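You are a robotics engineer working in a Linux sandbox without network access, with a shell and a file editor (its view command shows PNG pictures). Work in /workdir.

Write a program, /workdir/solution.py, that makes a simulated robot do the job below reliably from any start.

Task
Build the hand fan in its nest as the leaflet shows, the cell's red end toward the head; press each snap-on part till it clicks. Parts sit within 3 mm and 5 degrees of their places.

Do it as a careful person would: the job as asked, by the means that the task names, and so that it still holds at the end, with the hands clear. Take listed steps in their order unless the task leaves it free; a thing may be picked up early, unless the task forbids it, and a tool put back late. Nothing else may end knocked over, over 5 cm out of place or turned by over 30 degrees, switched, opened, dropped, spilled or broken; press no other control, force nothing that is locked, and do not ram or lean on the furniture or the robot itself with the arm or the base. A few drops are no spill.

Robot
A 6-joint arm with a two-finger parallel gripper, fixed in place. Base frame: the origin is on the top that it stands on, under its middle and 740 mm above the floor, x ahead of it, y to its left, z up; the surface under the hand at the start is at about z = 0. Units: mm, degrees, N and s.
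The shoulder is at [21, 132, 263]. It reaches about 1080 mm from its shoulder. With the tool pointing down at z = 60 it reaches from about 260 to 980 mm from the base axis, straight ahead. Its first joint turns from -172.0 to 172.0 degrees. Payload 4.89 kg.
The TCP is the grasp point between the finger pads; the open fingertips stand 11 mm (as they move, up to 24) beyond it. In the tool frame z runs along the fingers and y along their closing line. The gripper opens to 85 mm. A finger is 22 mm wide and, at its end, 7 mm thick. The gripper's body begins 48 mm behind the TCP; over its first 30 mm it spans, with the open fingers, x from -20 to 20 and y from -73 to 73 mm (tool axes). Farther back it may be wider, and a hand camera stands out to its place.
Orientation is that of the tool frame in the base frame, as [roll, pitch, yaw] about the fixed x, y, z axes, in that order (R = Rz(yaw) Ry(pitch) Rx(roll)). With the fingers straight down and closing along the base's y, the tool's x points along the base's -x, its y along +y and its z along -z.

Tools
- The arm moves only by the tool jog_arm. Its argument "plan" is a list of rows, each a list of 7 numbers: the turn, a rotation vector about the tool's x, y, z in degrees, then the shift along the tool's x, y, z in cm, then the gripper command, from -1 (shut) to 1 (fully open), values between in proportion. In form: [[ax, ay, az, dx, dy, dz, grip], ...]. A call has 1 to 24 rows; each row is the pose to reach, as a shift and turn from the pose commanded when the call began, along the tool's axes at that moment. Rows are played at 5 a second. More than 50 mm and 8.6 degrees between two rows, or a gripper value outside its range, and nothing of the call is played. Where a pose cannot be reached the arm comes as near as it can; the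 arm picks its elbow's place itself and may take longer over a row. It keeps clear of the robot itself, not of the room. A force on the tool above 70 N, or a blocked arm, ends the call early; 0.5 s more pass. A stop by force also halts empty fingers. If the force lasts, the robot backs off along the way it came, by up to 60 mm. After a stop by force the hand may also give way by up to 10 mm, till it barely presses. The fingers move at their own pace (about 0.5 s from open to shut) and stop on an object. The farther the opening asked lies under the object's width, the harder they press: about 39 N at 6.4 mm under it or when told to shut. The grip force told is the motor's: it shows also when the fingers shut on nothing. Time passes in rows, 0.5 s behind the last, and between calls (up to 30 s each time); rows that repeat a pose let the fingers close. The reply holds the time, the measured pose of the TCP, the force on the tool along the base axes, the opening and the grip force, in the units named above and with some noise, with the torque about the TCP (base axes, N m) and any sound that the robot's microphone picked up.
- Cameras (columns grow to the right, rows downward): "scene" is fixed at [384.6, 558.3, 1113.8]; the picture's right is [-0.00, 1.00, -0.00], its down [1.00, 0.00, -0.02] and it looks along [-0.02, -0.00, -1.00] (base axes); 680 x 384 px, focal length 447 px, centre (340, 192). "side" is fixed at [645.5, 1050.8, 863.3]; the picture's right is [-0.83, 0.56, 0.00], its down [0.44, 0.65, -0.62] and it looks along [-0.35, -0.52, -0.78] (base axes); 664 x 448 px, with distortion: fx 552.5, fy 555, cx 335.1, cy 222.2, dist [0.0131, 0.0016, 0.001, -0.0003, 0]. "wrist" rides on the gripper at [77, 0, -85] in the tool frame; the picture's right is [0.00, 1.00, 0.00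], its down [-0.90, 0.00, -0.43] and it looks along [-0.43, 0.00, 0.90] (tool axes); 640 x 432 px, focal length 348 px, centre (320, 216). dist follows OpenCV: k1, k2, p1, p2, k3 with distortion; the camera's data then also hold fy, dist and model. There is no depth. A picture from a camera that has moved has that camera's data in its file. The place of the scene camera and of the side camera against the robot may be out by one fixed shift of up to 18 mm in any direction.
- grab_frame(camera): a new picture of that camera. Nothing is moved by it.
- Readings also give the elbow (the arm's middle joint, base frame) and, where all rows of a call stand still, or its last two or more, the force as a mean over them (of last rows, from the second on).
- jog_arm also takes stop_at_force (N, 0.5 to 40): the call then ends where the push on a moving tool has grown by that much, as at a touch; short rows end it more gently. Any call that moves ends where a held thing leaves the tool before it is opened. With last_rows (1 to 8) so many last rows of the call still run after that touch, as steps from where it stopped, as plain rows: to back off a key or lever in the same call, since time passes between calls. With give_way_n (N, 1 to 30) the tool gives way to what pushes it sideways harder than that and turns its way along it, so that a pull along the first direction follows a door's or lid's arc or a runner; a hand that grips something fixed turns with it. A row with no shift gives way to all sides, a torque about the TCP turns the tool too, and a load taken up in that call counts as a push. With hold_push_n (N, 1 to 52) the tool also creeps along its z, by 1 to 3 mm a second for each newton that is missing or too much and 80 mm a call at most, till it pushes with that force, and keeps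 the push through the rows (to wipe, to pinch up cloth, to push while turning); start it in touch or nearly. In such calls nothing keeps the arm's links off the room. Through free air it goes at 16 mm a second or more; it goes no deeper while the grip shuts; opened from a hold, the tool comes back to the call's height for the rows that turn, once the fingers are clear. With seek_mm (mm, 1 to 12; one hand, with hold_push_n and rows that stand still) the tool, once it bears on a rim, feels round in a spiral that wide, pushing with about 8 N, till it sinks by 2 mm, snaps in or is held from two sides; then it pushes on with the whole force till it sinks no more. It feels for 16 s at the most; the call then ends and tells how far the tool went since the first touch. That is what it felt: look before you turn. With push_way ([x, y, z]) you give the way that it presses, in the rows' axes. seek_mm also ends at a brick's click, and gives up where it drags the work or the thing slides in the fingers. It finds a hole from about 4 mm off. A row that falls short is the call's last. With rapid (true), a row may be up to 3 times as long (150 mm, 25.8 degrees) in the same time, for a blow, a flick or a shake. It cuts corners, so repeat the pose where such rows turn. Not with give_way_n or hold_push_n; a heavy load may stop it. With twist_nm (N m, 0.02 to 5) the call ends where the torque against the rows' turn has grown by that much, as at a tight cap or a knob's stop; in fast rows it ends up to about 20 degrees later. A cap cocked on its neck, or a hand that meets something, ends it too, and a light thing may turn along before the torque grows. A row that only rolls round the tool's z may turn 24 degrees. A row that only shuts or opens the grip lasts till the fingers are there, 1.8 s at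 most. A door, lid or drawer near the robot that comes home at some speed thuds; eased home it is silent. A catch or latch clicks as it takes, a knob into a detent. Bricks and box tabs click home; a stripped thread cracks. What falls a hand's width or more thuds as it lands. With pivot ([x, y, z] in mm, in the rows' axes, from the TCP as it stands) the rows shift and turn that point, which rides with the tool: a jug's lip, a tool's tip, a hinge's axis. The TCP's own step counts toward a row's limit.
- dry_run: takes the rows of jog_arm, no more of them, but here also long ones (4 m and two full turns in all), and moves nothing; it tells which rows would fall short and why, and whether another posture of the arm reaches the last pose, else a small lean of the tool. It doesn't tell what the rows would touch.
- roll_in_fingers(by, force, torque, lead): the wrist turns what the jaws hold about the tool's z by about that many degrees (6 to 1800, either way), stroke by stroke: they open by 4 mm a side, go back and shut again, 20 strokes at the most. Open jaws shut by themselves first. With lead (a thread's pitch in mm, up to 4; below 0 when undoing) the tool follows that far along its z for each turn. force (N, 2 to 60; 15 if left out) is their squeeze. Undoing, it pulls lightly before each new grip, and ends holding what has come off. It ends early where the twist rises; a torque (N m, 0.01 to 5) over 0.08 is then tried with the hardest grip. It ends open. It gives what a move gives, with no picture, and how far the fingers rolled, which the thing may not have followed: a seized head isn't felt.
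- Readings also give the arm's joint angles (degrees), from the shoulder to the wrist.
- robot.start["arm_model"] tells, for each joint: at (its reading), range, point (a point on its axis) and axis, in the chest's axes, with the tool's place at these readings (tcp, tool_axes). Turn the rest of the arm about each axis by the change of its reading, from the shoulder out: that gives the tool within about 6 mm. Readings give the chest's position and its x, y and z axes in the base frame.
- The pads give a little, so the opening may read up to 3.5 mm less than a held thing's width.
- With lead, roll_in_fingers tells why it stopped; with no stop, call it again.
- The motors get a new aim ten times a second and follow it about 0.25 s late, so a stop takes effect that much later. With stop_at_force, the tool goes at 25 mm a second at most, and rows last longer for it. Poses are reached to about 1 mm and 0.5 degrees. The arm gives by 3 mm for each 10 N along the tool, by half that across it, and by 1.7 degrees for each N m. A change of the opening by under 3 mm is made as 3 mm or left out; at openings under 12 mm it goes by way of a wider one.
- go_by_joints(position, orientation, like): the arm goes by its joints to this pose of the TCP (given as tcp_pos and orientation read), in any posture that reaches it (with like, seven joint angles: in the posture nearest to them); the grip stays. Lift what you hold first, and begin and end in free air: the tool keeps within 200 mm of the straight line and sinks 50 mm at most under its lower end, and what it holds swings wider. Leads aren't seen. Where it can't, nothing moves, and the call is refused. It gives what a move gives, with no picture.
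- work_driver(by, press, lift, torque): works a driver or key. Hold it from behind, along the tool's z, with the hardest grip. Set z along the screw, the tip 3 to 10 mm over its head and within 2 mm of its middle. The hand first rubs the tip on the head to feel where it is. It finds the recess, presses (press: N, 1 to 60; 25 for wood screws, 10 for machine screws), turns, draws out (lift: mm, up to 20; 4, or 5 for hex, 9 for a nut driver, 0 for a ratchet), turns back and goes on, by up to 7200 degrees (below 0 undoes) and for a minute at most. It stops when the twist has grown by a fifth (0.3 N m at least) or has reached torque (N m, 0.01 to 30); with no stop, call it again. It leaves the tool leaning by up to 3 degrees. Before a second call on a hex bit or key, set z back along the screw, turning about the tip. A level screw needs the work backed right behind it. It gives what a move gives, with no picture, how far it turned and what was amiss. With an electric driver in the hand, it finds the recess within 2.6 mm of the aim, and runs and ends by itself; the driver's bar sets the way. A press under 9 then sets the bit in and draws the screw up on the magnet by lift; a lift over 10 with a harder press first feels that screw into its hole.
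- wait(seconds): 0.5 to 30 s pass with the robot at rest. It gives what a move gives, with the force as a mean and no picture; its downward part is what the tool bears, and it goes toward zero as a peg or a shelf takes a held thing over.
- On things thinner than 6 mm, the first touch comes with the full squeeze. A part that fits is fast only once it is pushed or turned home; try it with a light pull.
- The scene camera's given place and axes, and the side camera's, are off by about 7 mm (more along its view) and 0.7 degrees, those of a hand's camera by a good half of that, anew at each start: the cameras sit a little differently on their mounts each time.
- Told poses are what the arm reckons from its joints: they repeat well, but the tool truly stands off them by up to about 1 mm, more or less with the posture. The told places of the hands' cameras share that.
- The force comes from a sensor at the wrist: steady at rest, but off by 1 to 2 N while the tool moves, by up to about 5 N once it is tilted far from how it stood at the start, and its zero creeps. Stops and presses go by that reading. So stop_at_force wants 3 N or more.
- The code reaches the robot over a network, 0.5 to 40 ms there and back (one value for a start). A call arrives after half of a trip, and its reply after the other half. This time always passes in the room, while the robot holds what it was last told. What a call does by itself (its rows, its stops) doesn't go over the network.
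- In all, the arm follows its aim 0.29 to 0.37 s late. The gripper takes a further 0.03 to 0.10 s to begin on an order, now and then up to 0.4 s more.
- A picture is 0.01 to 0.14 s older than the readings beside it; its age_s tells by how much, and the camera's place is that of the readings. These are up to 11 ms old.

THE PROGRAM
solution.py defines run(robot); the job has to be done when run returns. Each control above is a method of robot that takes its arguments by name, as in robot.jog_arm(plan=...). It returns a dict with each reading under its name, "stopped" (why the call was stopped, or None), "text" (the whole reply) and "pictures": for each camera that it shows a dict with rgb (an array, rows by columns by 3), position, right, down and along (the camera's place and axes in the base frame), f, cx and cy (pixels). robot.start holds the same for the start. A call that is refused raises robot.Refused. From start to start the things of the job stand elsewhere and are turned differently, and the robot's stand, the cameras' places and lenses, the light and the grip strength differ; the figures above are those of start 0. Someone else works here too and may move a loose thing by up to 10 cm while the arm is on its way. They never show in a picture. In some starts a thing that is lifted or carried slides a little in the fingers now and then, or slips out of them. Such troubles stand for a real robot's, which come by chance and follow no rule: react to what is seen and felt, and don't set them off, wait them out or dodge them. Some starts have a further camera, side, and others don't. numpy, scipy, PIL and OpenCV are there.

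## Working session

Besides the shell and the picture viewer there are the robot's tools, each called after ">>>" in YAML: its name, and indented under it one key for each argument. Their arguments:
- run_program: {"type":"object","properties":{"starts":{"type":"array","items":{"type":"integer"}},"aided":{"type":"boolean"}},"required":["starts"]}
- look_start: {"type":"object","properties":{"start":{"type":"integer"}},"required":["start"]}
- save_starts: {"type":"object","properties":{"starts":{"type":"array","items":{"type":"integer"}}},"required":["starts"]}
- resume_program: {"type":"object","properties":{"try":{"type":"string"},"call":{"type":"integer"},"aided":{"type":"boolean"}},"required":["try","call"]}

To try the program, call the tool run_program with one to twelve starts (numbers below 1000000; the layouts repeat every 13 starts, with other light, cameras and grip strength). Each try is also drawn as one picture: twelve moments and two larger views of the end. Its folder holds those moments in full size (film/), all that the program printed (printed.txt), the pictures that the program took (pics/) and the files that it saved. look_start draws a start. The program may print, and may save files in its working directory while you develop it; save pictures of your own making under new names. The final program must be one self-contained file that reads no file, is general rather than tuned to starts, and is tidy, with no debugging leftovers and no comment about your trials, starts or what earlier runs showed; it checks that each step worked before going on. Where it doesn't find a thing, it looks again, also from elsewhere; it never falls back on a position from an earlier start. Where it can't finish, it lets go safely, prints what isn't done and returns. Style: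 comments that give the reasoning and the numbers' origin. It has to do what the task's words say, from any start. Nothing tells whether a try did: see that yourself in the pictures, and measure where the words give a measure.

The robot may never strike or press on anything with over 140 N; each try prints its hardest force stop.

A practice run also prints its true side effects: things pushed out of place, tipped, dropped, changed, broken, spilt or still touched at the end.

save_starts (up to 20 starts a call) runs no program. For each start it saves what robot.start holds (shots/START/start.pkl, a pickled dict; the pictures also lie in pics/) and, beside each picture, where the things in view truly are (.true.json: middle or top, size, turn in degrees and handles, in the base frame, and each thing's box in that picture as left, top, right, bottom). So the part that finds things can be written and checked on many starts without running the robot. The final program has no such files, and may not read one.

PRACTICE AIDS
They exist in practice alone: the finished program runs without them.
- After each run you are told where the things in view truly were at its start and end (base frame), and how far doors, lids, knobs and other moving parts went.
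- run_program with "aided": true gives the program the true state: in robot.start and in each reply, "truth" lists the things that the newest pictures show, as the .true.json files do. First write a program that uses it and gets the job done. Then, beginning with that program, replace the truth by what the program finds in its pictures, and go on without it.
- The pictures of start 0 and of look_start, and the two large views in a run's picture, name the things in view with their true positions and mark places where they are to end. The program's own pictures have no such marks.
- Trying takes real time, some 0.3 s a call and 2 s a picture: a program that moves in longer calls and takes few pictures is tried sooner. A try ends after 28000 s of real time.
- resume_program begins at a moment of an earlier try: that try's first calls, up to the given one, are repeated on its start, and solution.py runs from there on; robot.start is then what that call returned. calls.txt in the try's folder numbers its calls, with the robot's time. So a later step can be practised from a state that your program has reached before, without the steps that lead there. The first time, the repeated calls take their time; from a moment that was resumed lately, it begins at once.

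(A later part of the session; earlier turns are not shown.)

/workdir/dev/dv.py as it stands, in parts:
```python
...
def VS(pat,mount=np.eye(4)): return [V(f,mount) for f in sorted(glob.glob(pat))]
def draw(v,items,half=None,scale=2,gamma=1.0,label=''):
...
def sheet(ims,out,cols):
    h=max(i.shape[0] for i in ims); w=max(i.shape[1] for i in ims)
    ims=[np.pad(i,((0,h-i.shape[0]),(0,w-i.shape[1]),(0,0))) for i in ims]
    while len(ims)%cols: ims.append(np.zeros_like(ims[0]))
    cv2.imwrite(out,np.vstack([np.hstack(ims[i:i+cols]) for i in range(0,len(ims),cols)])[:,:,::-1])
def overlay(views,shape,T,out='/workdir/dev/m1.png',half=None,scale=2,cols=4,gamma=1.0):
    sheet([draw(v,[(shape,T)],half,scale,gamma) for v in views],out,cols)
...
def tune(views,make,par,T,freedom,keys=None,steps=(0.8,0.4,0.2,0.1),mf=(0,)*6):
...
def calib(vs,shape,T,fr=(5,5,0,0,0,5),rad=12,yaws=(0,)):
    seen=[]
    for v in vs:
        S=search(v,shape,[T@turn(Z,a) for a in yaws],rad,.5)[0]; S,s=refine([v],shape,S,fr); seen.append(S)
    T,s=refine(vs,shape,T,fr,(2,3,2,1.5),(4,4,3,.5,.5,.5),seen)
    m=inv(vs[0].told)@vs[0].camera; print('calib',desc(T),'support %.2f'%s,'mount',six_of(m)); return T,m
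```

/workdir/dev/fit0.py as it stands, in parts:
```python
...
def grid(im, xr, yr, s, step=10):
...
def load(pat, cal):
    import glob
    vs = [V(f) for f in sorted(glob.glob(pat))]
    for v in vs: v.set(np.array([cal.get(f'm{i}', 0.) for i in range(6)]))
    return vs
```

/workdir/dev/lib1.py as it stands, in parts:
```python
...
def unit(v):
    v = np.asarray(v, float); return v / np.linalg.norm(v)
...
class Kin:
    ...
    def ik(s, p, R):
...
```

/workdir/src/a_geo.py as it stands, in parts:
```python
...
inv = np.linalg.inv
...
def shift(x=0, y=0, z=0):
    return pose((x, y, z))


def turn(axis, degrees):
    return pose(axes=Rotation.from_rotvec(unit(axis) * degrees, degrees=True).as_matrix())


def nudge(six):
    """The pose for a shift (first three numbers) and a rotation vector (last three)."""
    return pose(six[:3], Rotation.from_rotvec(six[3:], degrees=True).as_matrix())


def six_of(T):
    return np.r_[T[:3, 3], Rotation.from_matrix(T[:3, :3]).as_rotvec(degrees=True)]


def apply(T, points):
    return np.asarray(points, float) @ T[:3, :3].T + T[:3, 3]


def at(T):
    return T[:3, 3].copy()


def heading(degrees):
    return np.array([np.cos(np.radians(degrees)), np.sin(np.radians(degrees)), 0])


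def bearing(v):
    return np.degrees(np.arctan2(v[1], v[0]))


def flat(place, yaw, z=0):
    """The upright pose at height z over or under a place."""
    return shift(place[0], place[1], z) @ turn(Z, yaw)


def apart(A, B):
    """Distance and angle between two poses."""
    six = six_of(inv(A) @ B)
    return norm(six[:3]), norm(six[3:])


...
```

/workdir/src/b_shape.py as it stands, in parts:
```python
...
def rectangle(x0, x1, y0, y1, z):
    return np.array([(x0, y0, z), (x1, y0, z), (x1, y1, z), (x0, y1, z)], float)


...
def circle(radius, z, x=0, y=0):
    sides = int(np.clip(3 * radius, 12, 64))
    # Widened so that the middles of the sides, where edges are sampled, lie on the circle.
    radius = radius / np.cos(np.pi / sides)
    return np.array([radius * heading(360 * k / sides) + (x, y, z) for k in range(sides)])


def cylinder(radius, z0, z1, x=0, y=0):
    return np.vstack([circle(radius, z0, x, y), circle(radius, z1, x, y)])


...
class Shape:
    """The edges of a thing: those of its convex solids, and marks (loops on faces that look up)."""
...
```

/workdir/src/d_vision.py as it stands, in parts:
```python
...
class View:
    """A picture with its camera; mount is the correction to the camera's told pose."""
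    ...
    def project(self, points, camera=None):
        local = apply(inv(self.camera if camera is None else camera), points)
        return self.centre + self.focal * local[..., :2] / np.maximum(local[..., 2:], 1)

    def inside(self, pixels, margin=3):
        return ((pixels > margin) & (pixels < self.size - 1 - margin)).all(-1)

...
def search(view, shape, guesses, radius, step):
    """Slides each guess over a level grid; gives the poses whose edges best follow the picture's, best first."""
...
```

View /workdir/dev/m1.png

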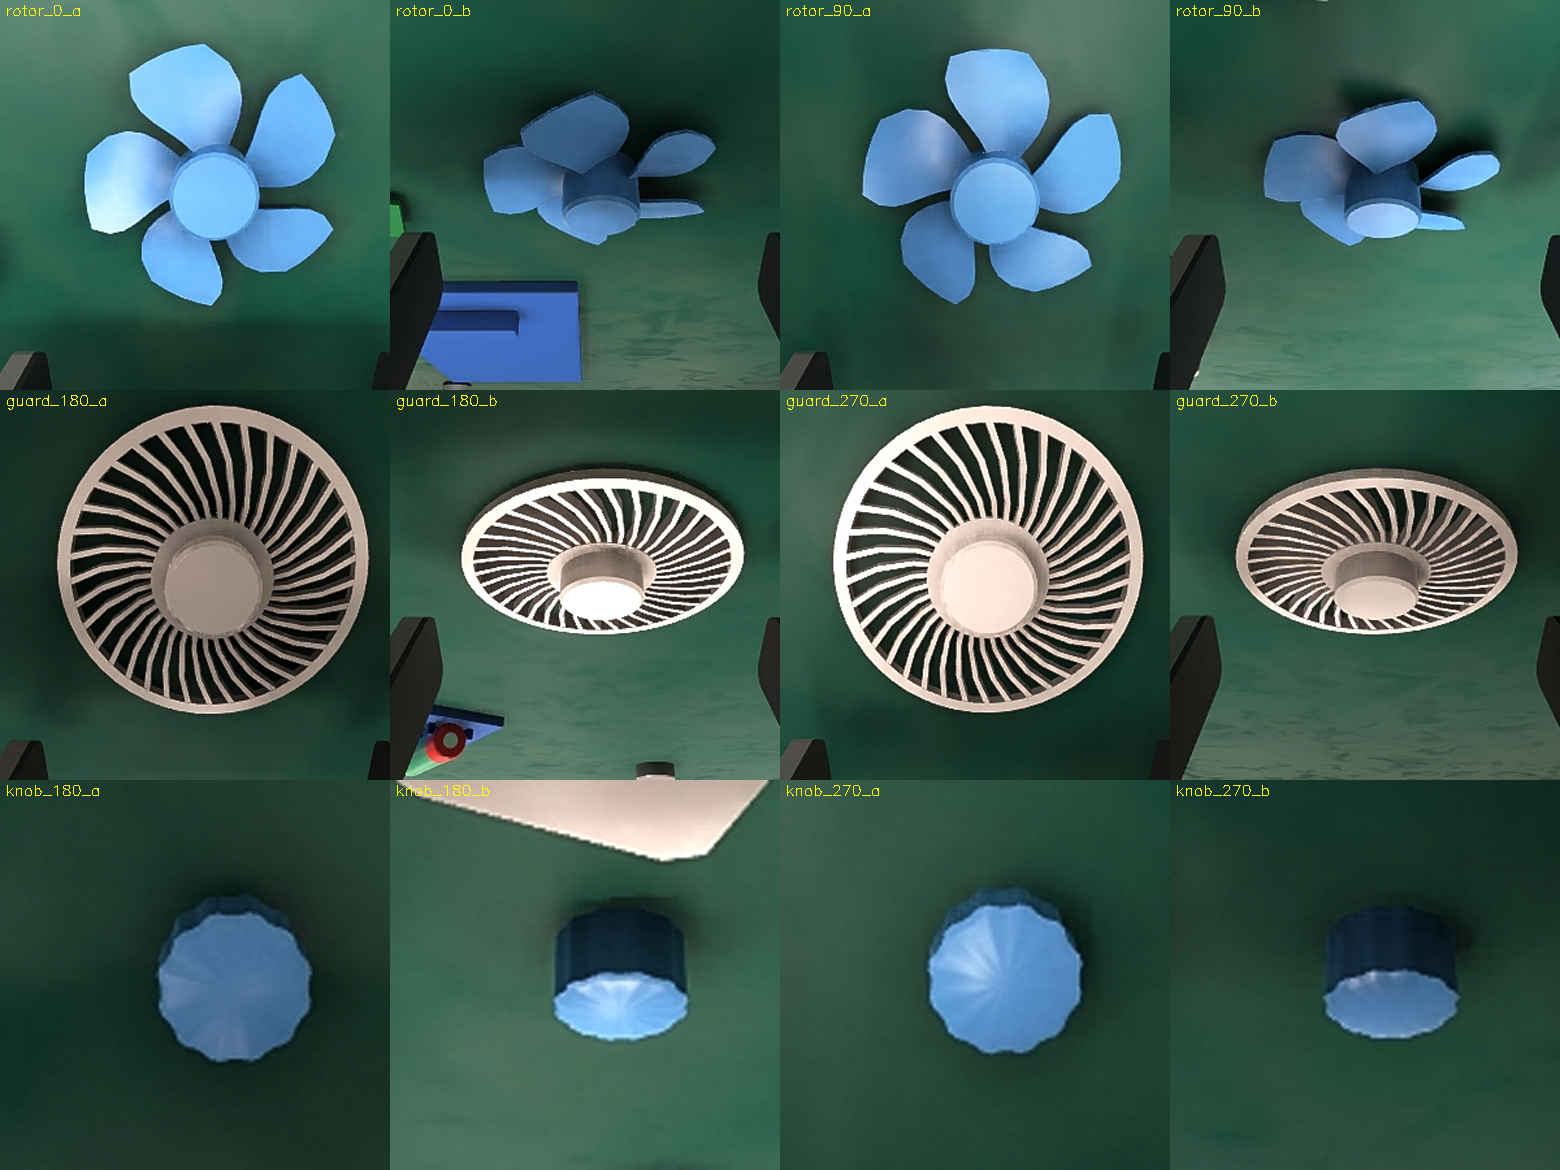

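```bash
cd /workdir/dev; cat > t3.py <<'E'
from dv import *
import fit0
vs=VS('/workdir/runs/005_start6/guard_*.pkl')
def guard(R=40,h=3,ri=36,rh=16,rb=11.5,H=13,ch=.8,zh=3):
    return Shape(2,[cylinder(R,0,h),np.vstack([cylinder(rb,h,H-ch),circle(rb-ch,H)])],[circle(ri,h),circle(rh,zh)])
par=dict(R=40,h=3.5,ri=36,rh=16,rb=11.5,H=13,ch=.8,zh=3.5)
T,m=calib(vs,guard(**par),flat((211,826),0),(5,5,0,0,0,0))
par,T=tune(vs,guard,par,T,(3,3,0,0,0,0),mf=(2,2,.5,.2,.2,.2)); m=inv(vs[0].told)@vs[0].camera; print(six_of(m))
A=[draw(v,[(guard(**par),T)],150,1.3) for v in vs[1:5]]
pickle.dump((m,T),open('m6.pkl','wb'))
vs=VS('/workdir/runs/005_start6/knob_*.pkl',m)
def knob(r=7.8,h=10): return Shape(1,[cylinder(r,0,h)])
T=search(vs[0],knob(),[flat((235,682),0)],5,.5)[0]
par,T=tune(vs,knob,dict(r=7.8,h=10),T,(3,3,0,0,0,0))
A+=[draw(v,[(knob(**par),T)],65,3) for v in vs[1:5]]
vs=VS('/workdir/runs/005_start6/board_*.pkl',m)
def board(w=13,h=20,t=.8,ch=1.2):
    prof=[(w-ch,0),(w,ch),(w,h)]
    return Shape(1.0,[np.array([(x,s*y,z) for x in(-t,t) for s in (1,-1) for y,z in prof])])
T=flat((419,398),79+270,4.5)@turn(Y,5)@turn(Z,180)@turn(Y,-90)@shift(z=-10)
T=search(vs[0],board(),[T],5,.5)[0]
par,T=tune(vs,board,dict(w=13,h=20,t=.8,ch=1.2),T,(2,5,5,5,3,1),steps=(.4,.2,.1)); print(T, apply(T,[0,0,10]))
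vs=VS('/workdir/runs/005_start6/rotor_*.pkl',m)
def hub(r=10,h=16,ch=.8): return Shape(1,[np.vstack([cylinder(r,10,h-ch),circle(r-ch,h)])])
T=search(vs[0],hub(),[flat((437,321),0)],5,.5)[0]
par,T=tune(vs,hub,dict(r=10,h=16,ch=.8),T,(3,3,0,0,0,0))
pickle.dump(T,open('rotorT.pkl','wb'))
for v in vs[::2]:
    s=5;Xg,Yg=np.meshgrid(np.arange(-39,39,1/s),np.arange(39,-39,-1/s))
    u=v.project(apply(T,np.stack([Xg,Yg,0*Xg+6],-1))).astype(np.float32)
    A.append(fit0.grid(cv2.remap(v.rgb,u,None,cv2.INTER_CUBIC).clip(0,255).astype(np.uint8),(-39,39),(-39,39),s))
sheet(A,'m1.png',4)
E
time python3 t3.py
```

```text
calib [211.94 826.47   0.  ] yaw 0.0 tilt [0. 0.] support 0.54 mount [-4.    1.33  1.78  0.66 -0.11  0.02]
{'R': 40, 'h': 3.6, 'ri': 36.7, 'rh': 15.2, 'rb': 11.9, 'H': 12.8, 'ch': 0.8, 'zh': 2.7} pose [211.93 826.47   0.     0.     0.     0.  ] support 0.77 cost 1.003
[-3.76  1.29  1.55  0.59 -0.22  0.1 ]
{'r': 8.0, 'h': 9.1} pose [235.83 681.95   0.     0.     0.     0.  ] support 0.90 cost 0.727
{'w': 12.9, 'h': 19.6, 't': 0.9, 'ch': 1.0} pose [409.56 400.05   5.86 127.37 -12.83 116.59] support 0.90 cost 0.611
[[  0.09  -0.19   0.98 409.56]
 [ -0.03  -0.98  -0.19 400.05]
 [  1.    -0.01  -0.09   5.86]
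 [  0.     0.     0.     1.  ]] [419.34 398.18   4.96]
{'r': 10.9, 'h': 16, 'ch': 0.9} pose [437.79 320.59   0.     0.     0.     0.  ] support 0.58 cost 1.497
real	0m11.033s
user	0m10.521s
sys	0m0.342s
```

View /workdir/dev/m1.png

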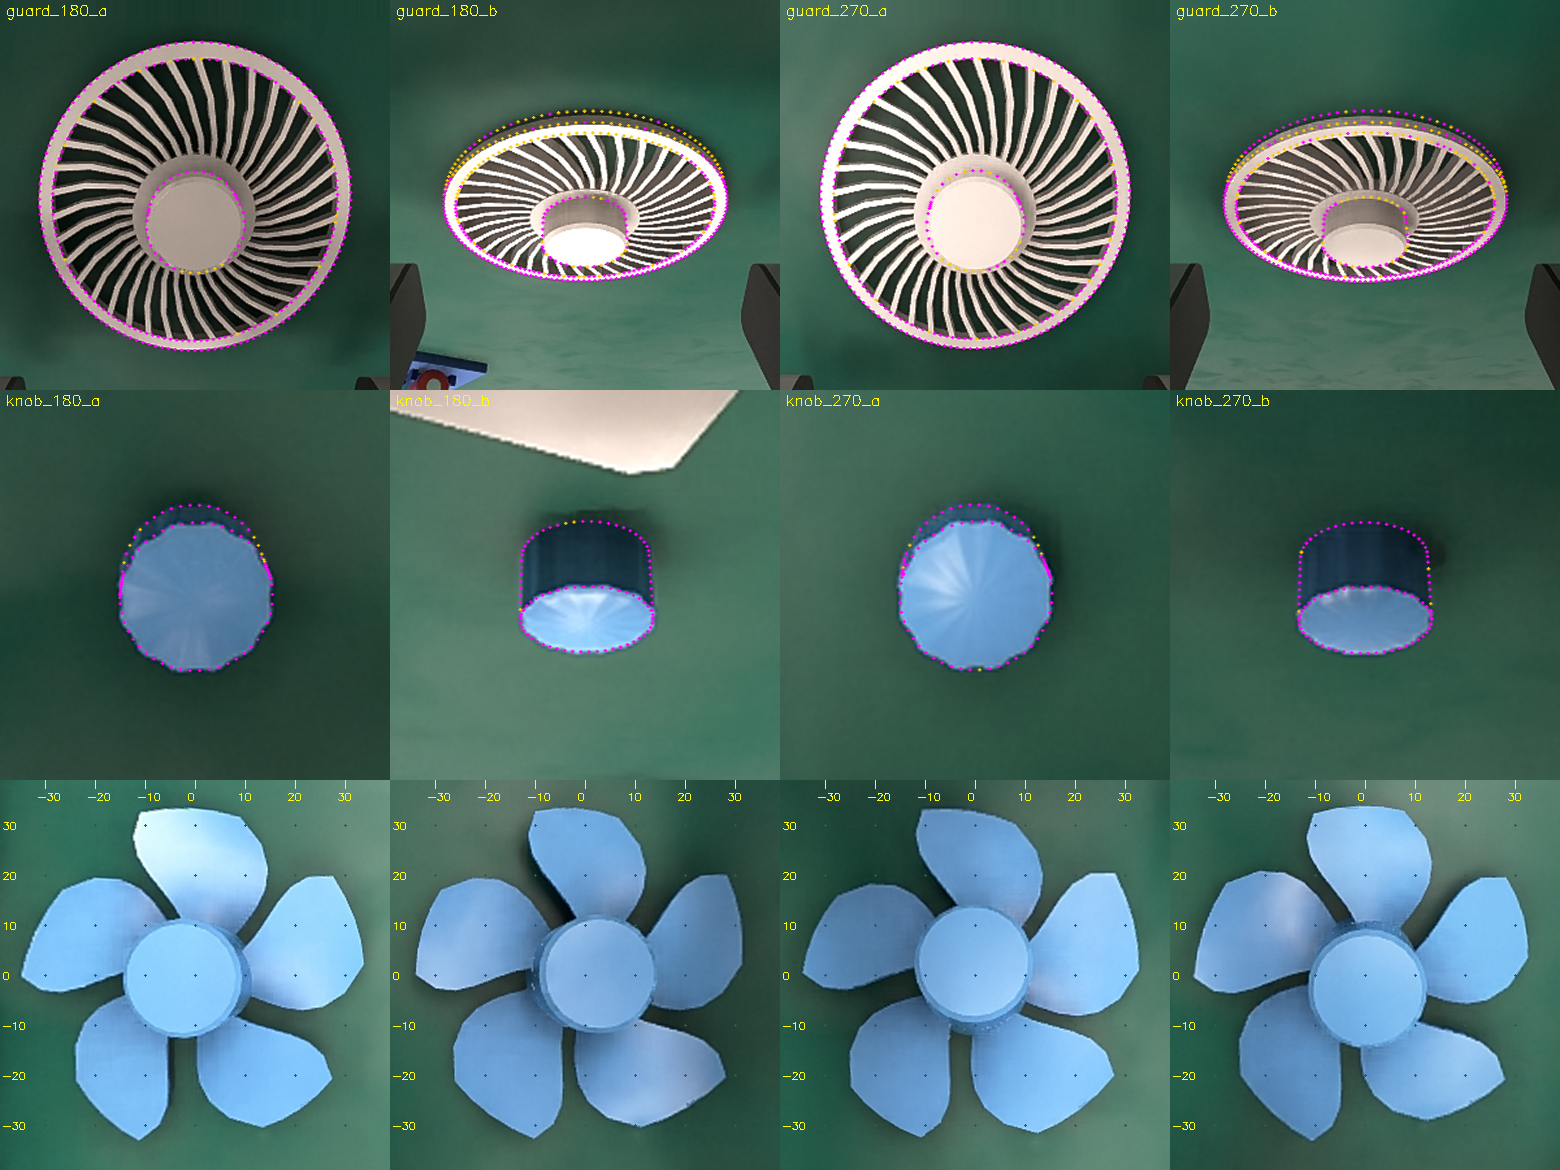

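```bash
cd /workdir
cat > dev/t4.py <<'E'
from dv import *
import json
def plan_view(view, z, centre, half, step):
    t=np.arange(-half,half+1,step); gx,gy=np.meshgrid(t+centre[0],t+centre[1])
    u=view.project(np.dstack([gx,gy,np.full_like(gx,z)]).astype(float)).astype(np.float32)
    return cv2.remap(view.rgb,u,None,cv2.INTER_LINEAR), view.inside(u,1), np.dstack([gx,gy])
def nest_candidates(view):
    img,ok,xy=plan_view(view,15,(0,0),1100,4)
    pale=np.sqrt(img.min(2)); pale[~ok]=np.median(pale[ok])
    t=np.arange(-160,161,4); gx,gy=np.meshgrid(t,t)
    best=np.full(pale.shape,-1.); ang=np.zeros(pale.shape)
    for yaw in range(0,360,5):
        c,s,_=heading(yaw); x=gx*c+gy*s-62.5; y=-gx*s+gy*c; r=np.hypot(x,y)
        area=(abs(x+62.5)<140)&(abs(y)<83)
        plate=(abs(x+62.5)<122.5)&(abs(y)<65)&~((r>35)&(r<50))&~((abs(x+60)<7)&(abs(y)<18))&~((abs(x+128)<7)&(abs(y)<28))
        # the ring counts as much as the outline
        w=area*(1+2*(r<60)); k=w*(plate-(w*plate).sum()/w.sum())
        f=lambda im,kk: cv2.filter2D(im,-1,kk.astype(np.float32))
        W=w/w.sum(); var=f(pale**2,W)-f(pale,W)**2
        sc=f(pale,k)/w.sum()/np.sqrt((np.maximum(var,0)+1)*(k*k/np.maximum(w,1)).sum()/w.sum())
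        m=sc>best; best[m]=sc[m]; ang[m]=yaw
    pk=(best==cv2.dilate(best,np.ones((31,31))))&ok&(best>0.3)
    return sorted([(best[i,j],flat(xy[i,j],ang[i,j])@shift(62.5)) for i,j in zip(*np.nonzero(pk))],key=lambda r:-r[0])
if __name__=='__main__':
  N={}
  for s in range(13):
    st=pickle.load(open(f'../shots/{s}/start.pkl','rb'))
    import time;t=time.time()
    C=nest_candidates(View(st['pictures']['scene']))
    print(s,'%.1fs'%(time.time()-t),[(round(c,2),at(T)[:2].round().tolist(),round(bearing(T[:3,0]))) for c,T in C[:3]]); N[s]=C[0][1]
  pickle.dump(N,open('nests.pkl','wb'))
  import matplotlib
E
cd dev; python3 t4.py; python3 - <<'E'
from dv import *
import json
N=pickle.load(open('nests.pkl','rb'))
im=np.full((900,1400,3),255,np.uint8); P=lambda p:(int(700-p[1]),int(350-p[0]))
col=dict(shell=(255,0,0),board=(0,160,0),motor=(100,100,100),rotor=(0,150,255),cell=(200,100,0),cover=(0,0,0),knob=(0,0,255),loop=(160,0,160),guard=(0,180,180),cap=(150,150,0))
for s in range(13):
    T={}
    for f in sorted(glob.glob(f'../shots/{s}/pics/*.true.json')):
        for t in json.load(open(f))['things']: T[t['name'].split()[-1]]=t
    I=inv(N[s]); b=apply(I,[60,0,0])
    print(s,'base',b[:2].round(),'robot x heading',round(-bearing(N[s][:3,0])),{k:(apply(I,T[k]['centre'])[:2].round().tolist(),round((T[k]['yaw']-bearing(N[s][:3,0])+180)%360-180)) for k in('leaflet','rest','shell') if k in T})
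    cv2.circle(im,P(b),12,(0,0,0),2); cv2.putText(im,str(s),P(b+[0,-14,0]),0,.6,(0,0,0))
    for k,t in T.items():
        if k in col: p=apply(I,t['centre']); cv2.circle(im,P(p),4,col[k],-1); cv2.putText(im,k[:3]+str(s),P(p+[0,-5,0]),0,.35,col[k])
cv2.rectangle(im,P((60,65)),P((-185,-65)),(0,0,0)); cv2.rectangle(im,P((110,210)),P((300,-210)),(0,0,0))
cv2.imwrite('m1.png',im[:,:,::-1])
E
```

```text
0 3.2s [(np.float64(0.83), [182.0, 500.0], 180), (np.float64(0.46), [182.0, 500.0], 0), (np.float64(0.36), [46.0, 597.0], -10)]
1 3.2s [(np.float64(0.85), [616.0, -168.0], 45), (np.float64(0.4), [616.0, -168.0], -135), (np.float64(0.36), [936.0, -52.0], 45)]
2 3.2s [(np.float64(0.63), [130.0, 500.0], 180), (np.float64(0.37), [-139.0, 90.0], 120), (np.float64(0.36), [-318.0, 461.0], 115)]
3 3.1s [(np.float64(0.84), [386.0, -512.0], 0), (np.float64(0.5), [386.0, -512.0], 180), (np.float64(0.37), [275.0, 386.0], -155)]
4 3.1s [(np.float64(0.84), [158.0, 544.0], 180), (np.float64(0.37), [830.0, 1064.0], 0), (np.float64(0.35), [-142.0, 365.0], -170)]
5 3.2s [(np.float64(0.8), [134.0, 532.0], 180), (np.float64(0.4), [134.0, 532.0], 0), (np.float64(0.36), [814.0, 984.0], 0)]
6 3.2s [(np.float64(0.75), [170.0, 564.0], 180), (np.float64(0.41), [170.0, 564.0], 0), (np.float64(0.37), [64.0, -248.0], -130)]
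7 3.3s [(np.float64(0.84), [66.0, 532.0], 180), (np.float64(0.43), [66.0, 532.0], 0), (np.float64(0.38), [-226.0, 325.0], 175)]
8 3.4s [(np.float64(0.81), [190.0, -444.0], 180), (np.float64(0.49), [190.0, -443.0], -10), (np.float64(0.35), [-34.0, -409.0], 170)]
9 3.3s [(np.float64(0.83), [516.0, -378.0], -90), (np.float64(0.36), [454.0, -540.0], 180), (np.float64(0.33), [-464.0, 83.0], 125)]
10 3.0s [(np.float64(0.81), [540.0, 10.0], 90), (np.float64(0.36), [580.0, 604.0], -135), (np.float64(0.35), [736.0, 589.0], -55)]
11 3.5s [(np.float64(0.78), [496.0, -374.0], -90), (np.float64(0.46), [496.0, -378.0], 90), (np.float64(0.43), [-240.0, -384.0], -15)]
12 3.5s [(np.float64(0.86), [604.0, -152.0], 45), (np.float64(0.38), [424.0, -332.0], -135), (np.float64(0.36), [312.0, -1016.0], 45)]
0 base [121. 500.] robot x heading -180 {'rest': ([-67.0, 170.0], -90), 'shell': ([-34.0, 142.0], 151)}
1 base [-275.  512.] robot x heading -45 {'rest': ([-108.0, 192.0], -60), 'shell': ([-60.0, 238.0], -114)}
2 base [ 69. 500.] robot x heading -180 {'leaflet': ([192.0, 47.0], -96), 'rest': ([-70.0, 170.0], -90), 'shell': ([-188.0, 115.0], 18)}
3 base [-326.  512.] robot x heading 0 {'leaflet': ([174.0, 72.0], -84), 'rest': ([-86.0, 182.0], -90), 'shell': ([-138.0, 107.0], -40)}
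4 base [ 97. 544.] robot x heading -180 {'rest': ([-88.0, 148.0], -84), 'shell': ([-20.0, 151.0], -95)}
5 base [ 73. 532.] robot x heading -180 {'leaflet': ([232.0, 61.0], -88), 'rest': ([-68.0, 181.0], -87), 'shell': ([21.0, 150.0], -91)}
6 base [109. 564.] robot x heading -180 {'rest': ([-80.0, 184.0], -90), 'shell': ([-210.0, 21.0], 120)}
7 base [  5. 532.] robot x heading -180 {'leaflet': ([200.0, 51.0], -93), 'rest': ([-84.0, 152.0], -90), 'shell': ([-268.0, 189.0], 85)}
8 base [ 130. -444.] robot x heading -180 {'shell': ([17.0, 176.0], -17)}
9 base [-378. -456.] robot x heading 90 {'shell': ([-212.0, 105.0], 132)}
10 base [-11. 480.] robot x heading -90 {'rest': ([-60.0, 160.0], -90), 'shell': ([-69.0, 111.0], -116)}
11 base [-374. -436.] robot x heading 90 {'leaflet': ([186.0, 69.0], -85), 'rest': ([-75.0, 173.0], -90), 'shell': ([-246.0, 90.0], 80)}
12 base [-277.  492.] robot x heading -45 {'leaflet': ([227.0, -45.0], -92), 'rest': ([-69.0, 155.0], -90), 'shell': ([-313.0, 7.0], -119)}Traceback (most recent call last):
  File "/workdir/dev/t4.py", line 32, in <module>
    import matplotlib
ModuleNotFoundError: No module named 'matplotlib'
```

View /workdir/dev/m1.png

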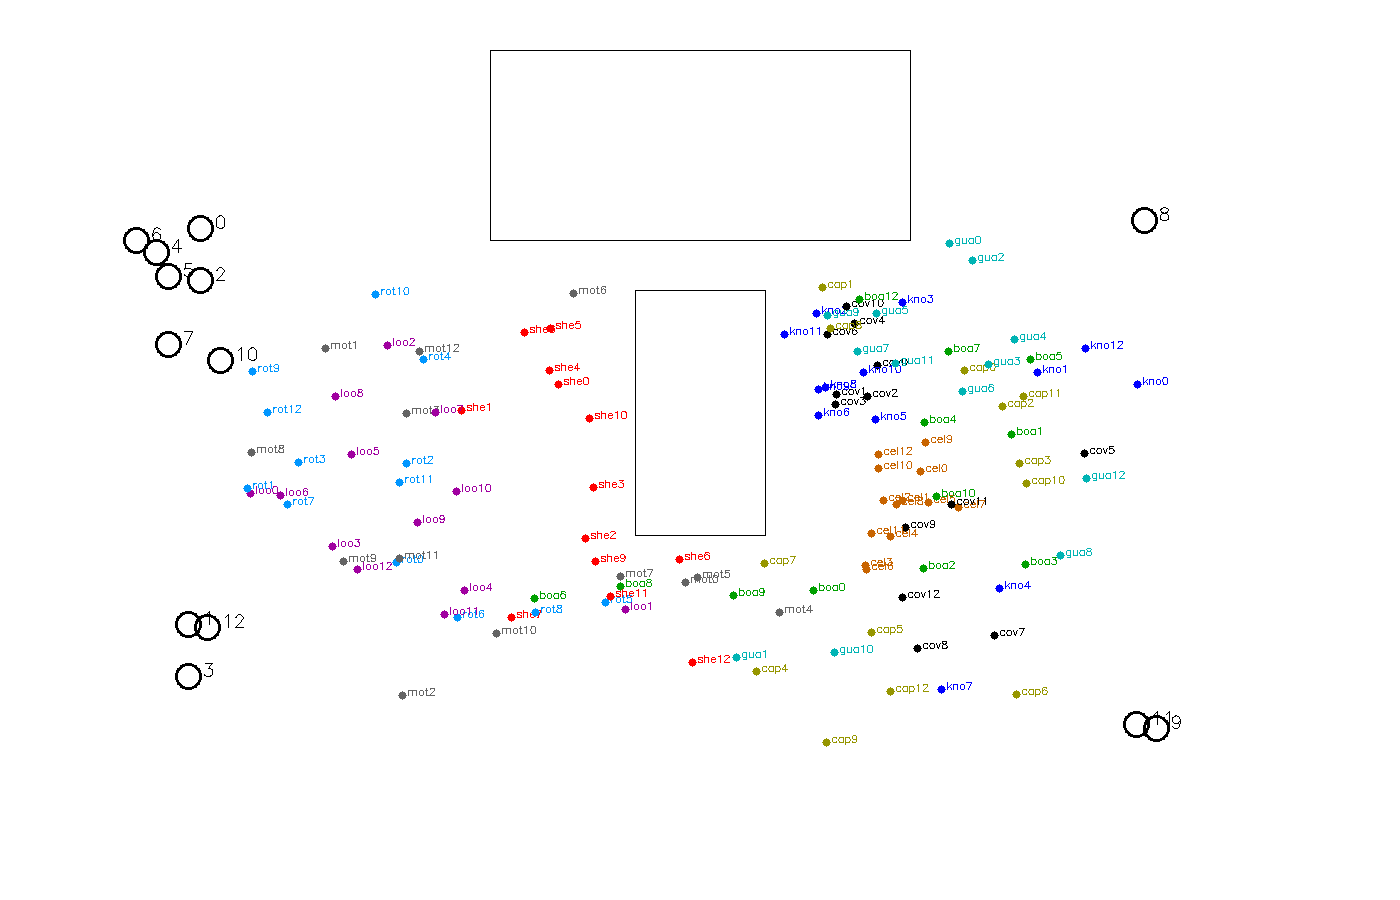

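```bash
cd /workdir; cat > src/e_arm.py <<'E'

# ---------------------------------------------------------------- the arm

class Trouble(Exception):
    """A step did not work out; a fresh attempt may."""


class Dropped(Trouble):
    """The held part has left the fingers."""


STIFFNESS = 10 / 3  # N for each mm that the arm gives along the tool


def between(A, B, step=45, twist=8):
    """Poses along the straight line from A to B, no farther apart than a row may be."""
    six = six_of(inv(A) @ B)
    count = int(max(1, np.ceil(norm(six[:3]) / step), np.ceil(norm(six[3:]) / twist)))
    return [A @ nudge(six * k / count) for k in range(1, count + 1)]


class Linkage:
    """The arm's geometry in its usual posture; the link lengths are those of the arm model."""

    def __init__(self, start):
        model = start['arm_model']
        self.origin = np.add(model['point'][0], start['chest position'])
        self.limits = np.delete(model['range'], 2, axis=0)  # the third of the seven joints is a dummy

    def solve(self, T):
        """Joint angles and the centres of the elbow and the three wrist housings; None if out of reach."""
        x, _, z, place = T[:3].T
        wrist = place - 242.1 * z - self.origin
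        if norm(wrist[:2]) < 160:
            return None
        j1 = bearing(wrist) - np.degrees(np.arcsin(134 / norm(wrist[:2])))
        out, side = heading(j1), heading(j1 + 90)
        if abs(z @ side) > 0.9:
            return None
        back = unit(np.cross(side, z))
        u, v = (wrist + 100 * back) @ out, (wrist + 100 * back)[2]
        cosine = (u * u + v * v - 425 ** 2 - 392 ** 2) / (2 * 425 * 392)
        if abs(cosine) > 1:
            return None
        j3 = np.arccos(cosine)
        j2 = np.arctan2(u, v) - np.arctan2(392 * np.sin(j3), 425 + 392 * cosine)
        j4 = j2 + j3 + np.arctan2(-back[2], -back @ out)
        j6 = np.arctan2(np.cross(back, x) @ z, back @ x)
        joints = np.r_[j1, np.degrees([j2, j3, j4, np.arccos(z @ side), j6])]
        elbow = 425 * (np.sin(j2) * out + np.cos(j2) * Z)
        return joints, self.origin + [elbow, wrist + 100 * back - 134 * side, wrist + 100 * back, wrist]

    def margin(self, T):
        """How many degrees the joints stay from their limits at T (negative if it cannot be reached)."""
        solution = self.solve(T)
        if solution is None:
            return -99
        room = np.minimum(solution[0] - self.limits[:, 0], self.limits[:, 1] - solution[0])
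        # The hand moves poorly in the last 20 degrees before the elbow is straight.
        return min(room.min(), solution[0][2] - 20)

    def axes(self, joints):
        j1, j2, j3, j4, j5, j6 = joints
        return (turn(Z, j1) @ turn(Y, j2 + j3 - j4) @ turn(X, 90 - j5) @ turn(Z, 180 - j6) @ DOWN)[:3, :3]

    def swing(self, A, B):
        """Poses from A to B round the base, with the wrist turning the way that its limits allow."""
        joints = [self.solve(T)[0] for T in (A, B)]
        wrists = [at(T) - 242.1 * T[:3, 2] - self.origin for T in (A, B)]
        polar = [np.array([norm(w[:2]), bearing(w), at(T)[2]]) for w, T in zip(wrists, (A, B))]

        def point(t):
            radius, angle, height = polar[0] + (polar[1] - polar[0]) * t
            axes = self.axes(joints[0] + (joints[1] - joints[0]) * t)
            place = self.origin + radius * heading(angle) + 242.1 * axes[:, 2]
            return pose((place[0], place[1], height), axes)

        fine = [point(t) for t in np.linspace(0, 1, 9)]
        count = int(np.ceil(8 * max((np.array(apart(P, Q)) / (45, 8)).max() for P, Q in zip(fine, fine[1:]))))
        return [point(k / count) for k in range(1, count)] + [B]


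class Arm:
    """Moves the tool to poses in the base frame. Rows count from the commanded pose, so that is tracked."""

    def __init__(self, robot):
        self.robot, self.reading = robot, robot.start
        self.linkage = Linkage(robot.start)
        self.goal, self.opening = self.pose, self.gap
        self.heard = []

    @property
    def pose(self):
        axes = Rotation.from_euler('xyz', self.reading['orientation'], degrees=True)
        return pose(self.reading['tcp_pos'], axes.as_matrix())

    @property
    def gap(self):
        return self.reading['finger_gap']

    @property
    def force(self):
        return np.array(self.reading.get('mean force') or self.reading['wrist_force'])

    def play(self, poses, **options):
        """Plays the poses as rows; True if a touch that was asked for ended them."""
        while poses:
            # A call's turns must stay under half a revolution to be unambiguous.
            batch = list(itertools.takewhile(lambda T: apart(self.goal, T)[1] < 170, poses[:24]))
            poses = poses[len(batch):]
            plan = [[*six[3:], *six[:3] / 10, min(1, self.opening / 42.5 - 1)]
                    for six in (six_of(inv(self.goal) @ T).tolist() and six_of(inv(self.goal) @ T) for T in batch)]
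            self.reading = self.robot.jog_arm(plan=np.array(plan).tolist(), **options)
            if self.reading.get('heard'):
                self.heard.append(self.reading['heard'])
            stopped = self.reading['stopped']
            if stopped and 'as was asked' in stopped:
                way = unit(at(batch[-1]) - at(self.goal))
                self.goal = pose(way * (way @ (at(self.pose) - at(self.goal)))) @ self.goal
                return True
            if stopped:
                self.goal = self.pose
                raise Trouble(stopped)
            self.goal = batch[-1]
            distance, angle = apart(self.goal, self.pose)
            if distance > 5 + norm(self.force) / 2 or angle > 5:
                self.goal = self.pose
                raise Trouble('the arm fell short of a pose')
            if norm(self.force) < 4 and distance > 1:
                # In free air the arm is within 1 mm of its aim; more is drift in the tracking.
                self.goal = self.goal @ nudge(six_of(inv(self.goal) @ self.pose) / 2)
        return False

    def move(self, T, step=45, **options):
        return self.play(between(self.goal, T, step), **options)

    def grip(self, opening):
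        self.opening = max(0, opening)
        self.play([self.goal])

E
sed -i 's/for six in (six_of(inv(self.goal) @ T).tolist() and six_of(inv(self.goal) @ T) for T in batch)\]/for six in (six_of(inv(self.goal) @ T) for T in batch)]/' src/e_arm.py
cd dev; python3 - <<'E'
from dv import *
import lib1
st=pickle.load(open('../shots/12/start.pkl','rb')); L=Linkage(st); K=lib1.Kin(st); print(L.origin,L.limits.tolist())
rng=np.random.default_rng(0)
for k in range(5):
    T=flat((500,rng.uniform(-300,300)),rng.uniform(-180,180),60)@nudge(np.r_[0,0,0,rng.uniform(-30,30,2),0])@DOWN
    q,P=L.solve(T); print(q,np.abs(q-K.ik(at(T),T[:3,:3])).max(),apart(pose(at(T),L.axes(q)),T)[1],L.margin(T))
A=flat((500,300),10,100)@DOWN;B=flat((300,-600),-100,150)@turn(Y,30)@DOWN
P=[A]+L.swing(A,B);print(len(P),np.array([apart(p,q) for p,q in zip(P,P[1:])]).max(0))
for s in range(13):
    st=pickle.load(open(f'../shots/{s}/start.pkl','rb')); L=Linkage(st); print(s,L.origin,L.limits.ravel(),L.solve(Arm(type('r',(),{'start':st})).pose)[0],st['joint angles'])
E
```

```text
[ 60.   -0.1 263.1] [[-170.0, 170.0], [-95.0, 112.0], [2.0, 164.0], [-66.0, 273.0], [-170.0, 170.0], [-175.0, 175.0]]
[  7.74  34.36 109.86 113.93 117.48 -81.81] 8.881784197001252e-16 2.109247869736956e-14 52.52307761882675
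[ 14.22  26.82 129.05 161.03 104.3   44.98] 2.842170943040401e-14 2.4141461869819312e-14 34.950141364286964
[ -8.58  33.48 107.4  106.82 100.09  17.9 ] 0.0 1.1292650186510756e-14 56.60304007092992
[ 16.2   32.29 108.93 120.51 102.09   6.32] 2.842170943040401e-14 1.5778343505139333e-14 55.07044359826412
[  16.61   27.27  126.77  158.39  102.14 -178.77] 2.842170943040401e-14 7.063067054629332e-14 -3.774201239354312
27 [45.34  4.43]
0 [ 58.8  -0.1 262.8] [-170.  170.  -95.  112.    2.  164.  -66.  273. -170.  170. -175.  175.] [ 16.47   1.73 103.11 104.84  90.    16.57] [16.4, 1.7, 0.0, 103.2, 104.9, 90.0, 16.5]
1 [ 60.1  -0.1 263. ] [-170.  170.  -95.  112.    2.  164.  -66.  273. -170.  170. -175.  175.] [  0.69 -16.66 119.52 102.86  90.     0.69] [0.7, -16.6, 0.0, 119.5, 102.8, 90.0, 0.7]
2 [ 60.2  -0.2 263.1] [-170.  170.  -95.  112.    2.  164.  -66.  273. -170.  170. -175.  175.] [ 50.53   5.57 101.14 106.56  90.13  50.43] [50.4, 5.5, 0.0, 101.2, 106.6, 90.1, 50.4]
3 [ 59.9   0.  262.9] [-170.  170.  -95.  112.    2.  164.  -66.  273. -170.  170. -175.  175.] [-55.82   6.3  105.99 112.37  90.06 -55.82] [-55.8, 6.3, 0.0, 106.0, 112.3, 90.0, -55.9]
4 [ 58.9   0.  263.1] [-170.  170.  -95.  112.    2.  164.  -66.  273. -170.  170. -175.  175.] [ 18.68   2.81 105.67 108.57  90.03  18.58] [18.6, 2.8, 0.0, 105.6, 108.5, 90.1, 18.6]
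5 [ 60.    0.1 262.9] [-170.  170.  -95.  112.    2.  164.  -66.  273. -170.  170. -175.  175.] [ 81.07 -10.03 128.19 118.16  90.    81.07] [81.0, -10.1, 0.0, 128.2, 118.2, 90.0, 81.0]
6 [ 60.1  -0.2 263. ] [-170.  170.  -95.  112.    2.  164.  -66.  273. -170.  170. -175.  175.] [ 45.77  12.84  93.29 106.05  89.93  45.77] [45.7, 12.8, 0.0, 93.3, 106.0, 89.9, 45.7]
7 [ 60.   -0.1 263. ] [-170.  170.  -95.  112.    2.  164.  -66.  273. -170.  170. -175.  175.] [ 85.77  21.96  88.66 110.62  90.    85.77] [85.8, 21.9, 0.0, 88.7, 110.7, 90.0, 85.7]
8 [ 59.8   0.2 262.9] [-170.  170.  -95.  112.    2.  164.  -66.  273. -170.  170. -175.  175.] [-63.2   -9.84 114.26 104.42  90.   -63.2 ] [-63.2, -9.9, 0.0, 114.3, 104.5, 90.0, -63.2]
9 [ 58.6   0.3 263.1] [-170.  170.  -95.  112.    2.  164.  -66.  273. -170.  170. -175.  175.] [ -2.81   5.51 104.8  110.31  90.    -2.81] [-2.9, 5.5, 0.0, 104.8, 110.3, 90.0, -2.9]
10 [ 60.    0.1 263. ] [-170.  170.  -95.  112.    2.  164.  -66.  273. -170.  170. -175.  175.] [-55.17  -5.45 110.64 105.27  90.06 -55.17] [-55.2, -5.4, 0.0, 110.7, 105.4, 90.1, -55.1]
11 [ 58.5   0.2 263.2] [-170.  170.  -95.  112.    2.  164.  -66.  273. -170.  170. -175.  175.] [-56.82  13.04  94.44 107.48  90.   -56.82] [-56.9, 13.0, 0.0, 94.4, 107.5, 90.0, -56.8]
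12 [ 60.   -0.1 263.1] [-170.  170.  -95.  112.    2.  164.  -66.  273. -170.  170. -175.  175.] [ -4.68   3.29 110.64 113.83  90.01  -4.68] [-4.7, 3.3, 0.0, 110.6, 113.9, 90.0, -4.7]
```

```bash
cd /workdir; cat > src/c_models.py <<'E'

# ---------------------------------------------------------------- the things
# Sizes were measured in calibrated pictures. Unless noted, a thing's origin is the middle of its
# underside, z is up, and x points toward the fan's head once the thing is fitted.

def extruded(x0, x1, profile):
    """A bar along x whose cross-section is the (y, z) profile and its mirror image."""
    return np.array([(x, sign * y, z) for x in (x0, x1) for sign in (1, -1) for y, z in profile])


def chamfered(radius, z0, z1, chamfer, x=0):
    return np.vstack([cylinder(radius, z0, z1 - chamfer, x), circle(radius - chamfer, z1, x)])


# Nest: origin on the bench under the ring's centre.
NEST_TOP = 12.2
NEST = Shape(3, [box(-185, 59.8, -64.7, 64.7, 0, NEST_TOP), cylinder(50, NEST_TOP, 22.2),
                 box(-67, -53, -18.3, 18.3, NEST_TOP, 23)])
# Shell: origin under the head's centre. Its rim and the top of its handle are what shows well.
SHELL = Shape(2, marks=[circle(45.2, 42), circle(41.1, 42), rectangle(-135.4, -47, -18.1, 18.1, 25),
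                        rectangle(-133.7, -47, -16.4, 16.4, 25)], screens=[cylinder(44, 14, 41.9)])
MOTOR = Shape(1, [cylinder(12.05, 0, 16.1), cylinder(1, 17, 24)], [circle(3.2, 16.8)])
BLADE = np.array([(-2, 11, 9), (-8, 18.5, 9), (-11.7, 26.5, 9), (-10, 32.3, 8), (-2, 33.6, 6), (7, 32, 4),
                  (11, 28, 2), (13.3, 22.5, 1.5), (12, 16, 1.5), (7, 9, 2)])
ROTOR = Shape(1.5, [chamfered(10.9, 11, 16, 0.9)], [apply(turn(Z, 72 * k), BLADE) for k in range(5)]
              + [circle(10, 16)], [cylinder(10.9, 0, 11)])
# Board: upright, its chamfered edge down and its components toward -x.
BOARD = Shape(1, [extruded(-0.8, 0.8, [(12, 0), (13, 1), (13, 20)])])
# Cell: origin at its centre, the red end toward +x.
CELL = Shape(1.5, [apply(turn(Y, 90), chamfered(9.1, 19, 32.5, 0.5)),
                   apply(turn(Y, -90), chamfered(9.1, -19, 32.5, 0.5))])
COVER = Shape(1.5, [extruded(-44.4, 44.4, [(18.1, 3.4), (18.1, 9), (16, 12.8), (11.3, 14.8)]),
                    chamfered(3, 14.8, 20.5, 0.6, 20.1)], [circle(0.9, 14.8, 2.1, y) for y in (-5, 0, 5)])
KNOB = Shape(1, [cylinder(8, 0, 9.5)])
# Tail loop: origin under the slotted face.
TAIL = Shape(1.2, [extruded(-10.1, 0, [(17, 0), (17, 19.9), (11.7, 24.3)]), box(-23.5, -18.4, -16.6, 16.6, 0, 8)]
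             + [box(-18.4, -10.1, 13.6 * s, 16.6 * s, 0, 8) for s in (1, -1)])
GUARD = Shape(2, [cylinder(40, 0, 3.6), chamfered(11.9, 3.6, 13, 0.8)], [circle(36.7, 3.6)])
CAP = Shape(1.2, [cylinder(16.1, 0, 10.7)])
# Cell holder: its slot for the board runs along x through two pairs of posts.
HOLDER = Shape(1.5, [box(-50, 50, -40, 40, 0, 6.2)]
               + [box(x, x + 5.3, 1.1 * s, 4 * s, 6.2, 14.3) for x in (-42, -15.2) for s in (1, -1)],
               screens=[box(13, 32, -33, 33, 6.2, 24)])

E
cat > dev/xs.py <<'E'
import pickle
M12=nudge(np.array([-0.07,-1.48,0.16,0,0.085,-0.37]))
def shot(a,name):
    r=a.robot.grab_frame(camera='wrist'); r['finger_gap']=a.gap; r['tcp_pos']=a.reading['tcp_pos']; r['orientation']=a.reading['orientation']
    pickle.dump(r,open(name+'.pkl','wb')); return r
def go(a,T,z=130):
    A=shift(z=max(0,z-a.goal[2,3]))@a.goal; B=shift(z=max(0,z-T[2,3]))@T
    a.play(between(a.goal,A)+a.linkage.swing(A,B)+between(B,T)+[T])
E
cat > dev/e5.py <<'E'
def run(robot):
    a=Arm(robot); L=a.linkage
    N=flat((622.6,-154),44.83)
    def free(T):
        P=apply(inv(N),np.vstack([apply(T,[[0,0,24],[0,73,-48],[0,-73,-48],[110,0,-85]]),L.solve(T)[1]]))
        return not np.any((P[:,0]-0.7*P[:,2]>70)&(np.abs(P[:,1]+45)<260)&(P[:,2]<330))
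    for name,c,h in (('rotor',(254,110),8),('board',(753,-229),4),('guard',(787,-516),6),('knob',(878,-423),5),('nest',(570,-207),12)):
        C=[]
        for y in range(0,360,90):
            for tag,lean,d in (('a',0,150),('b',30,140)) if name!='nest' else (('a',0,200),('b',22,200)):
                R=turn(Z,y+(45 if name=='nest' else 10))@turn(Y,lean)@DOWN
                T=pose(np.array([*c,h])-apply(R@CAMERA,[0,-0.1*d,d]))@R
                if L.margin(T)>4 and L.margin(shift(z=130-T[2,3])@T)>2 and free(T): C.append((L.solve(T)[0][5],f'{name}_{y}_{tag}',T))
        for _,n,T in sorted(C,key=lambda c:c[0]):
            try: go(a,T); shot(a,n); print(n,at(T).round(),apart(T,a.pose))
            except Trouble as e: print(n,e)
E
cat src/[a-e]_*.py dev/xs.py dev/e5.py > solution.py
```

```text
(no output)
```

>>> run_program:
  starts: [12]
  aided: true

```text
start 12: the program ran to its end; ended at 96 s after 48 calls; force stops 0; side effects: none; picture: runs/009_start12/film.png
truly, at the start (base frame, mm): rear shell middle [378.0, -368.0, 18.0], turned -74.0 degrees; circuit board middle [753.0, -229.0, 3.0], turned 160.0 degrees; fan motor middle [405.0, 45.0, 12.0], turned 123.0 degrees; small rotor middle [254.0, 110.0, 8.0], turned 128.0 degrees; battery cell middle [657.0, -352.0, 15.0], turned -32.0 degrees; handle cover middle [573.0, -470.0, 10.0], turned -18.0 degrees; speed knob middle [878.0, -423.0, 5.0], turned -33.0 degrees; tail loop middle [207.0, -65.0, 12.0], turned -151.0 degrees; front guard middle [787.0, -516.0, 6.0], turned -164.0 degrees; hub cap middle [497.0, -528.0, 5.0], turned -147.0 degrees; hand fan leaflet middle [796.0, -23.0, 133.0], turned -47.0 degrees; shell rest middle [446.0, -91.0, 8.0], turned -45.0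 degrees
truly, at the end (base frame, mm): rear shell middle [378.0, -368.0, 18.0], turned -74.0 degrees; circuit board middle [753.0, -229.0, 3.0], turned 160.0 degrees; fan motor middle [405.0, 45.0, 12.0], turned 123.0 degrees; small rotor middle [254.0, 110.0, 8.0], turned 128.0 degrees; battery cell middle [657.0, -352.0, 15.0], turned -32.0 degrees; handle cover middle [573.0, -470.0, 10.0], turned -18.0 degrees; speed knob middle [878.0, -423.0, 5.0], turned -33.0 degrees; tail loop middle [207.0, -65.0, 12.0], turned -151.0 degrees; front guard middle [787.0, -516.0, 6.0], turned -164.0 degrees; hub cap middle [497.0, -528.0, 5.0], turned -147.0 degrees; cell holder middle [638.0, -340.0, 7.0], turned -32.0 degrees; shell rest middle [446.0, -91.0, 8.0], turned -45.0 degrees; hand fan leaflet middle [796.0, -23.0, 133.0], turned -47.0 degrees
rotor_90_b [254. 108.  64.] (np.float64(0.4533907716138918), np.float64(0.20003776012875044))
rotor_0_b [252. 110.  64.] (np.float64(0.24169977193188766), np.float64(0.20000000000000293))
board_270_b [ 753. -227.   60.] (np.float64(0.3128258623794999), np.float64(0.3313887152358085))
board_270_a [ 748. -203.   61.] (np.float64(0.18688403805499193), np.float64(0.31622772989364245))
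board_180_b [ 755. -229.   60.] (np.float64(0.39180254350993765), np.float64(0.14142134726245115))
board_180_a [ 779. -224.   61.] (np.float64(0.379709961319373), np.float64(0.10000000000000783))
board_90_a [ 758. -255.   61.] (np.float64(0.27584837470153206), np.float64(0.17325543476926192))
board_90_b [ 753. -231.   60.] (np.float64(0.2924291631722477), np.float64(0.09999999048069741))
board_0_a [ 727. -234.   61.] (np.float64(0.13215747138378967), np.float64(0.09999999999999379))
guard_270_a [ 782. -490.   63.] (np.float64(0.4570785999897619), np.float64(0.22360677504510365))
guard_180_b [ 789. -516.   62.] (np.float64(0.4262325386347793), np.float64(0.22347147342839352))
guard_90_b [ 787. -518.   62.] (np.float64(0.42486266195464845), np.float64(0.22360677504512316))
guard_0_a [ 761. -521.   63.] (np.float64(0.8928017989189275), np.float64(0.14142134726242747))
knob_180_b [ 880. -423.   61.] (np.float64(0.40115001137685735), np.float64(0.22347147342839352))
knob_90_b [ 878. -425.   61.] (np.float64(0.7409232218257126), np.float64(0.22360677504512025))
knob_0_a [ 852. -428.   62.] (np.float64(0.25012517419351543), np.float64(0.14142134726243197))
nest_180_b [ 548. -229.  112.] (np.float64(0.29123306304356217), np.float64(0.1000000000000022))
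nest_180_a [ 576. -201.  116.] (np.float64(1.0449300171517197), np.float64(0.24502017006511184))
nest_90_a [ 576. -213.  116.] (np.float64(0.9907667378162761), np.float64(0.22360677504511325))
nest_90_b [ 548. -185.  112.] (np.float64(0.2809356900255386), np.float64(0.10000000000000264))
nest_0_a [ 564. -213.  116.] (np.float64(0.7270273191375096), np.float64(0.09999999999999379))
nest_0_b [ 592. -185.  112.] (np.float64(0.8236470826211842), np.float64(0.14142134726243616))
```

```bash
cd /workdir/dev; cat > t5.py <<'E'
from dv import *
D='/workdir/runs/009_start12/'
vs=VS(D+'nest_*.pkl')
def nest(x0=-185,x1=59.8,w=64.7,h=12.2,ro=50,hr=22.2,ri=35.1,rt=39.5,b0=-67,b1=-53,bw=18.3,hb=23,c0=-135,c1=-122,cw=28,ch=23,p0=19,ph=30,e=.7):
    plate=np.vstack([box(x0,x1,-w,w,0,h-e),rectangle(x0+e,x1-e,-w+e,w-e,h)])
    return Shape(3,[box(x0,x1,-w,w,0,h),cylinder(ro,h,hr),box(b0,b1,-bw,bw,h,hb),box(c0,c1,-cw,cw,h,ch)])
par=dict(x0=-185,x1=59.8,w=64.7,h=12.2,ro=50,hr=22.2,b0=-67,b1=-53,bw=18.3,hb=23,c0=-135,c1=-122,cw=28,ch=23)
T,m=calib(vs,NEST,flat((620,-150),45))
print('from M12',six_of(inv(M12)@m))
overlay(vs,nest(**par),T,'m1.png',scale=1.2,cols=2,gamma=.6)
E
time python3 t5.py
```

```text
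calib [ 622.39 -154.14    0.  ] yaw 44.9 tilt [0. 0.] support 0.96 mount [ 0.28 -1.35  0.28 -0.    0.   -0.44]
from M12 [ 0.35  0.13  0.12 -0.   -0.08 -0.07]
real	0m1.728s
user	0m1.433s
sys	0m0.238s
```

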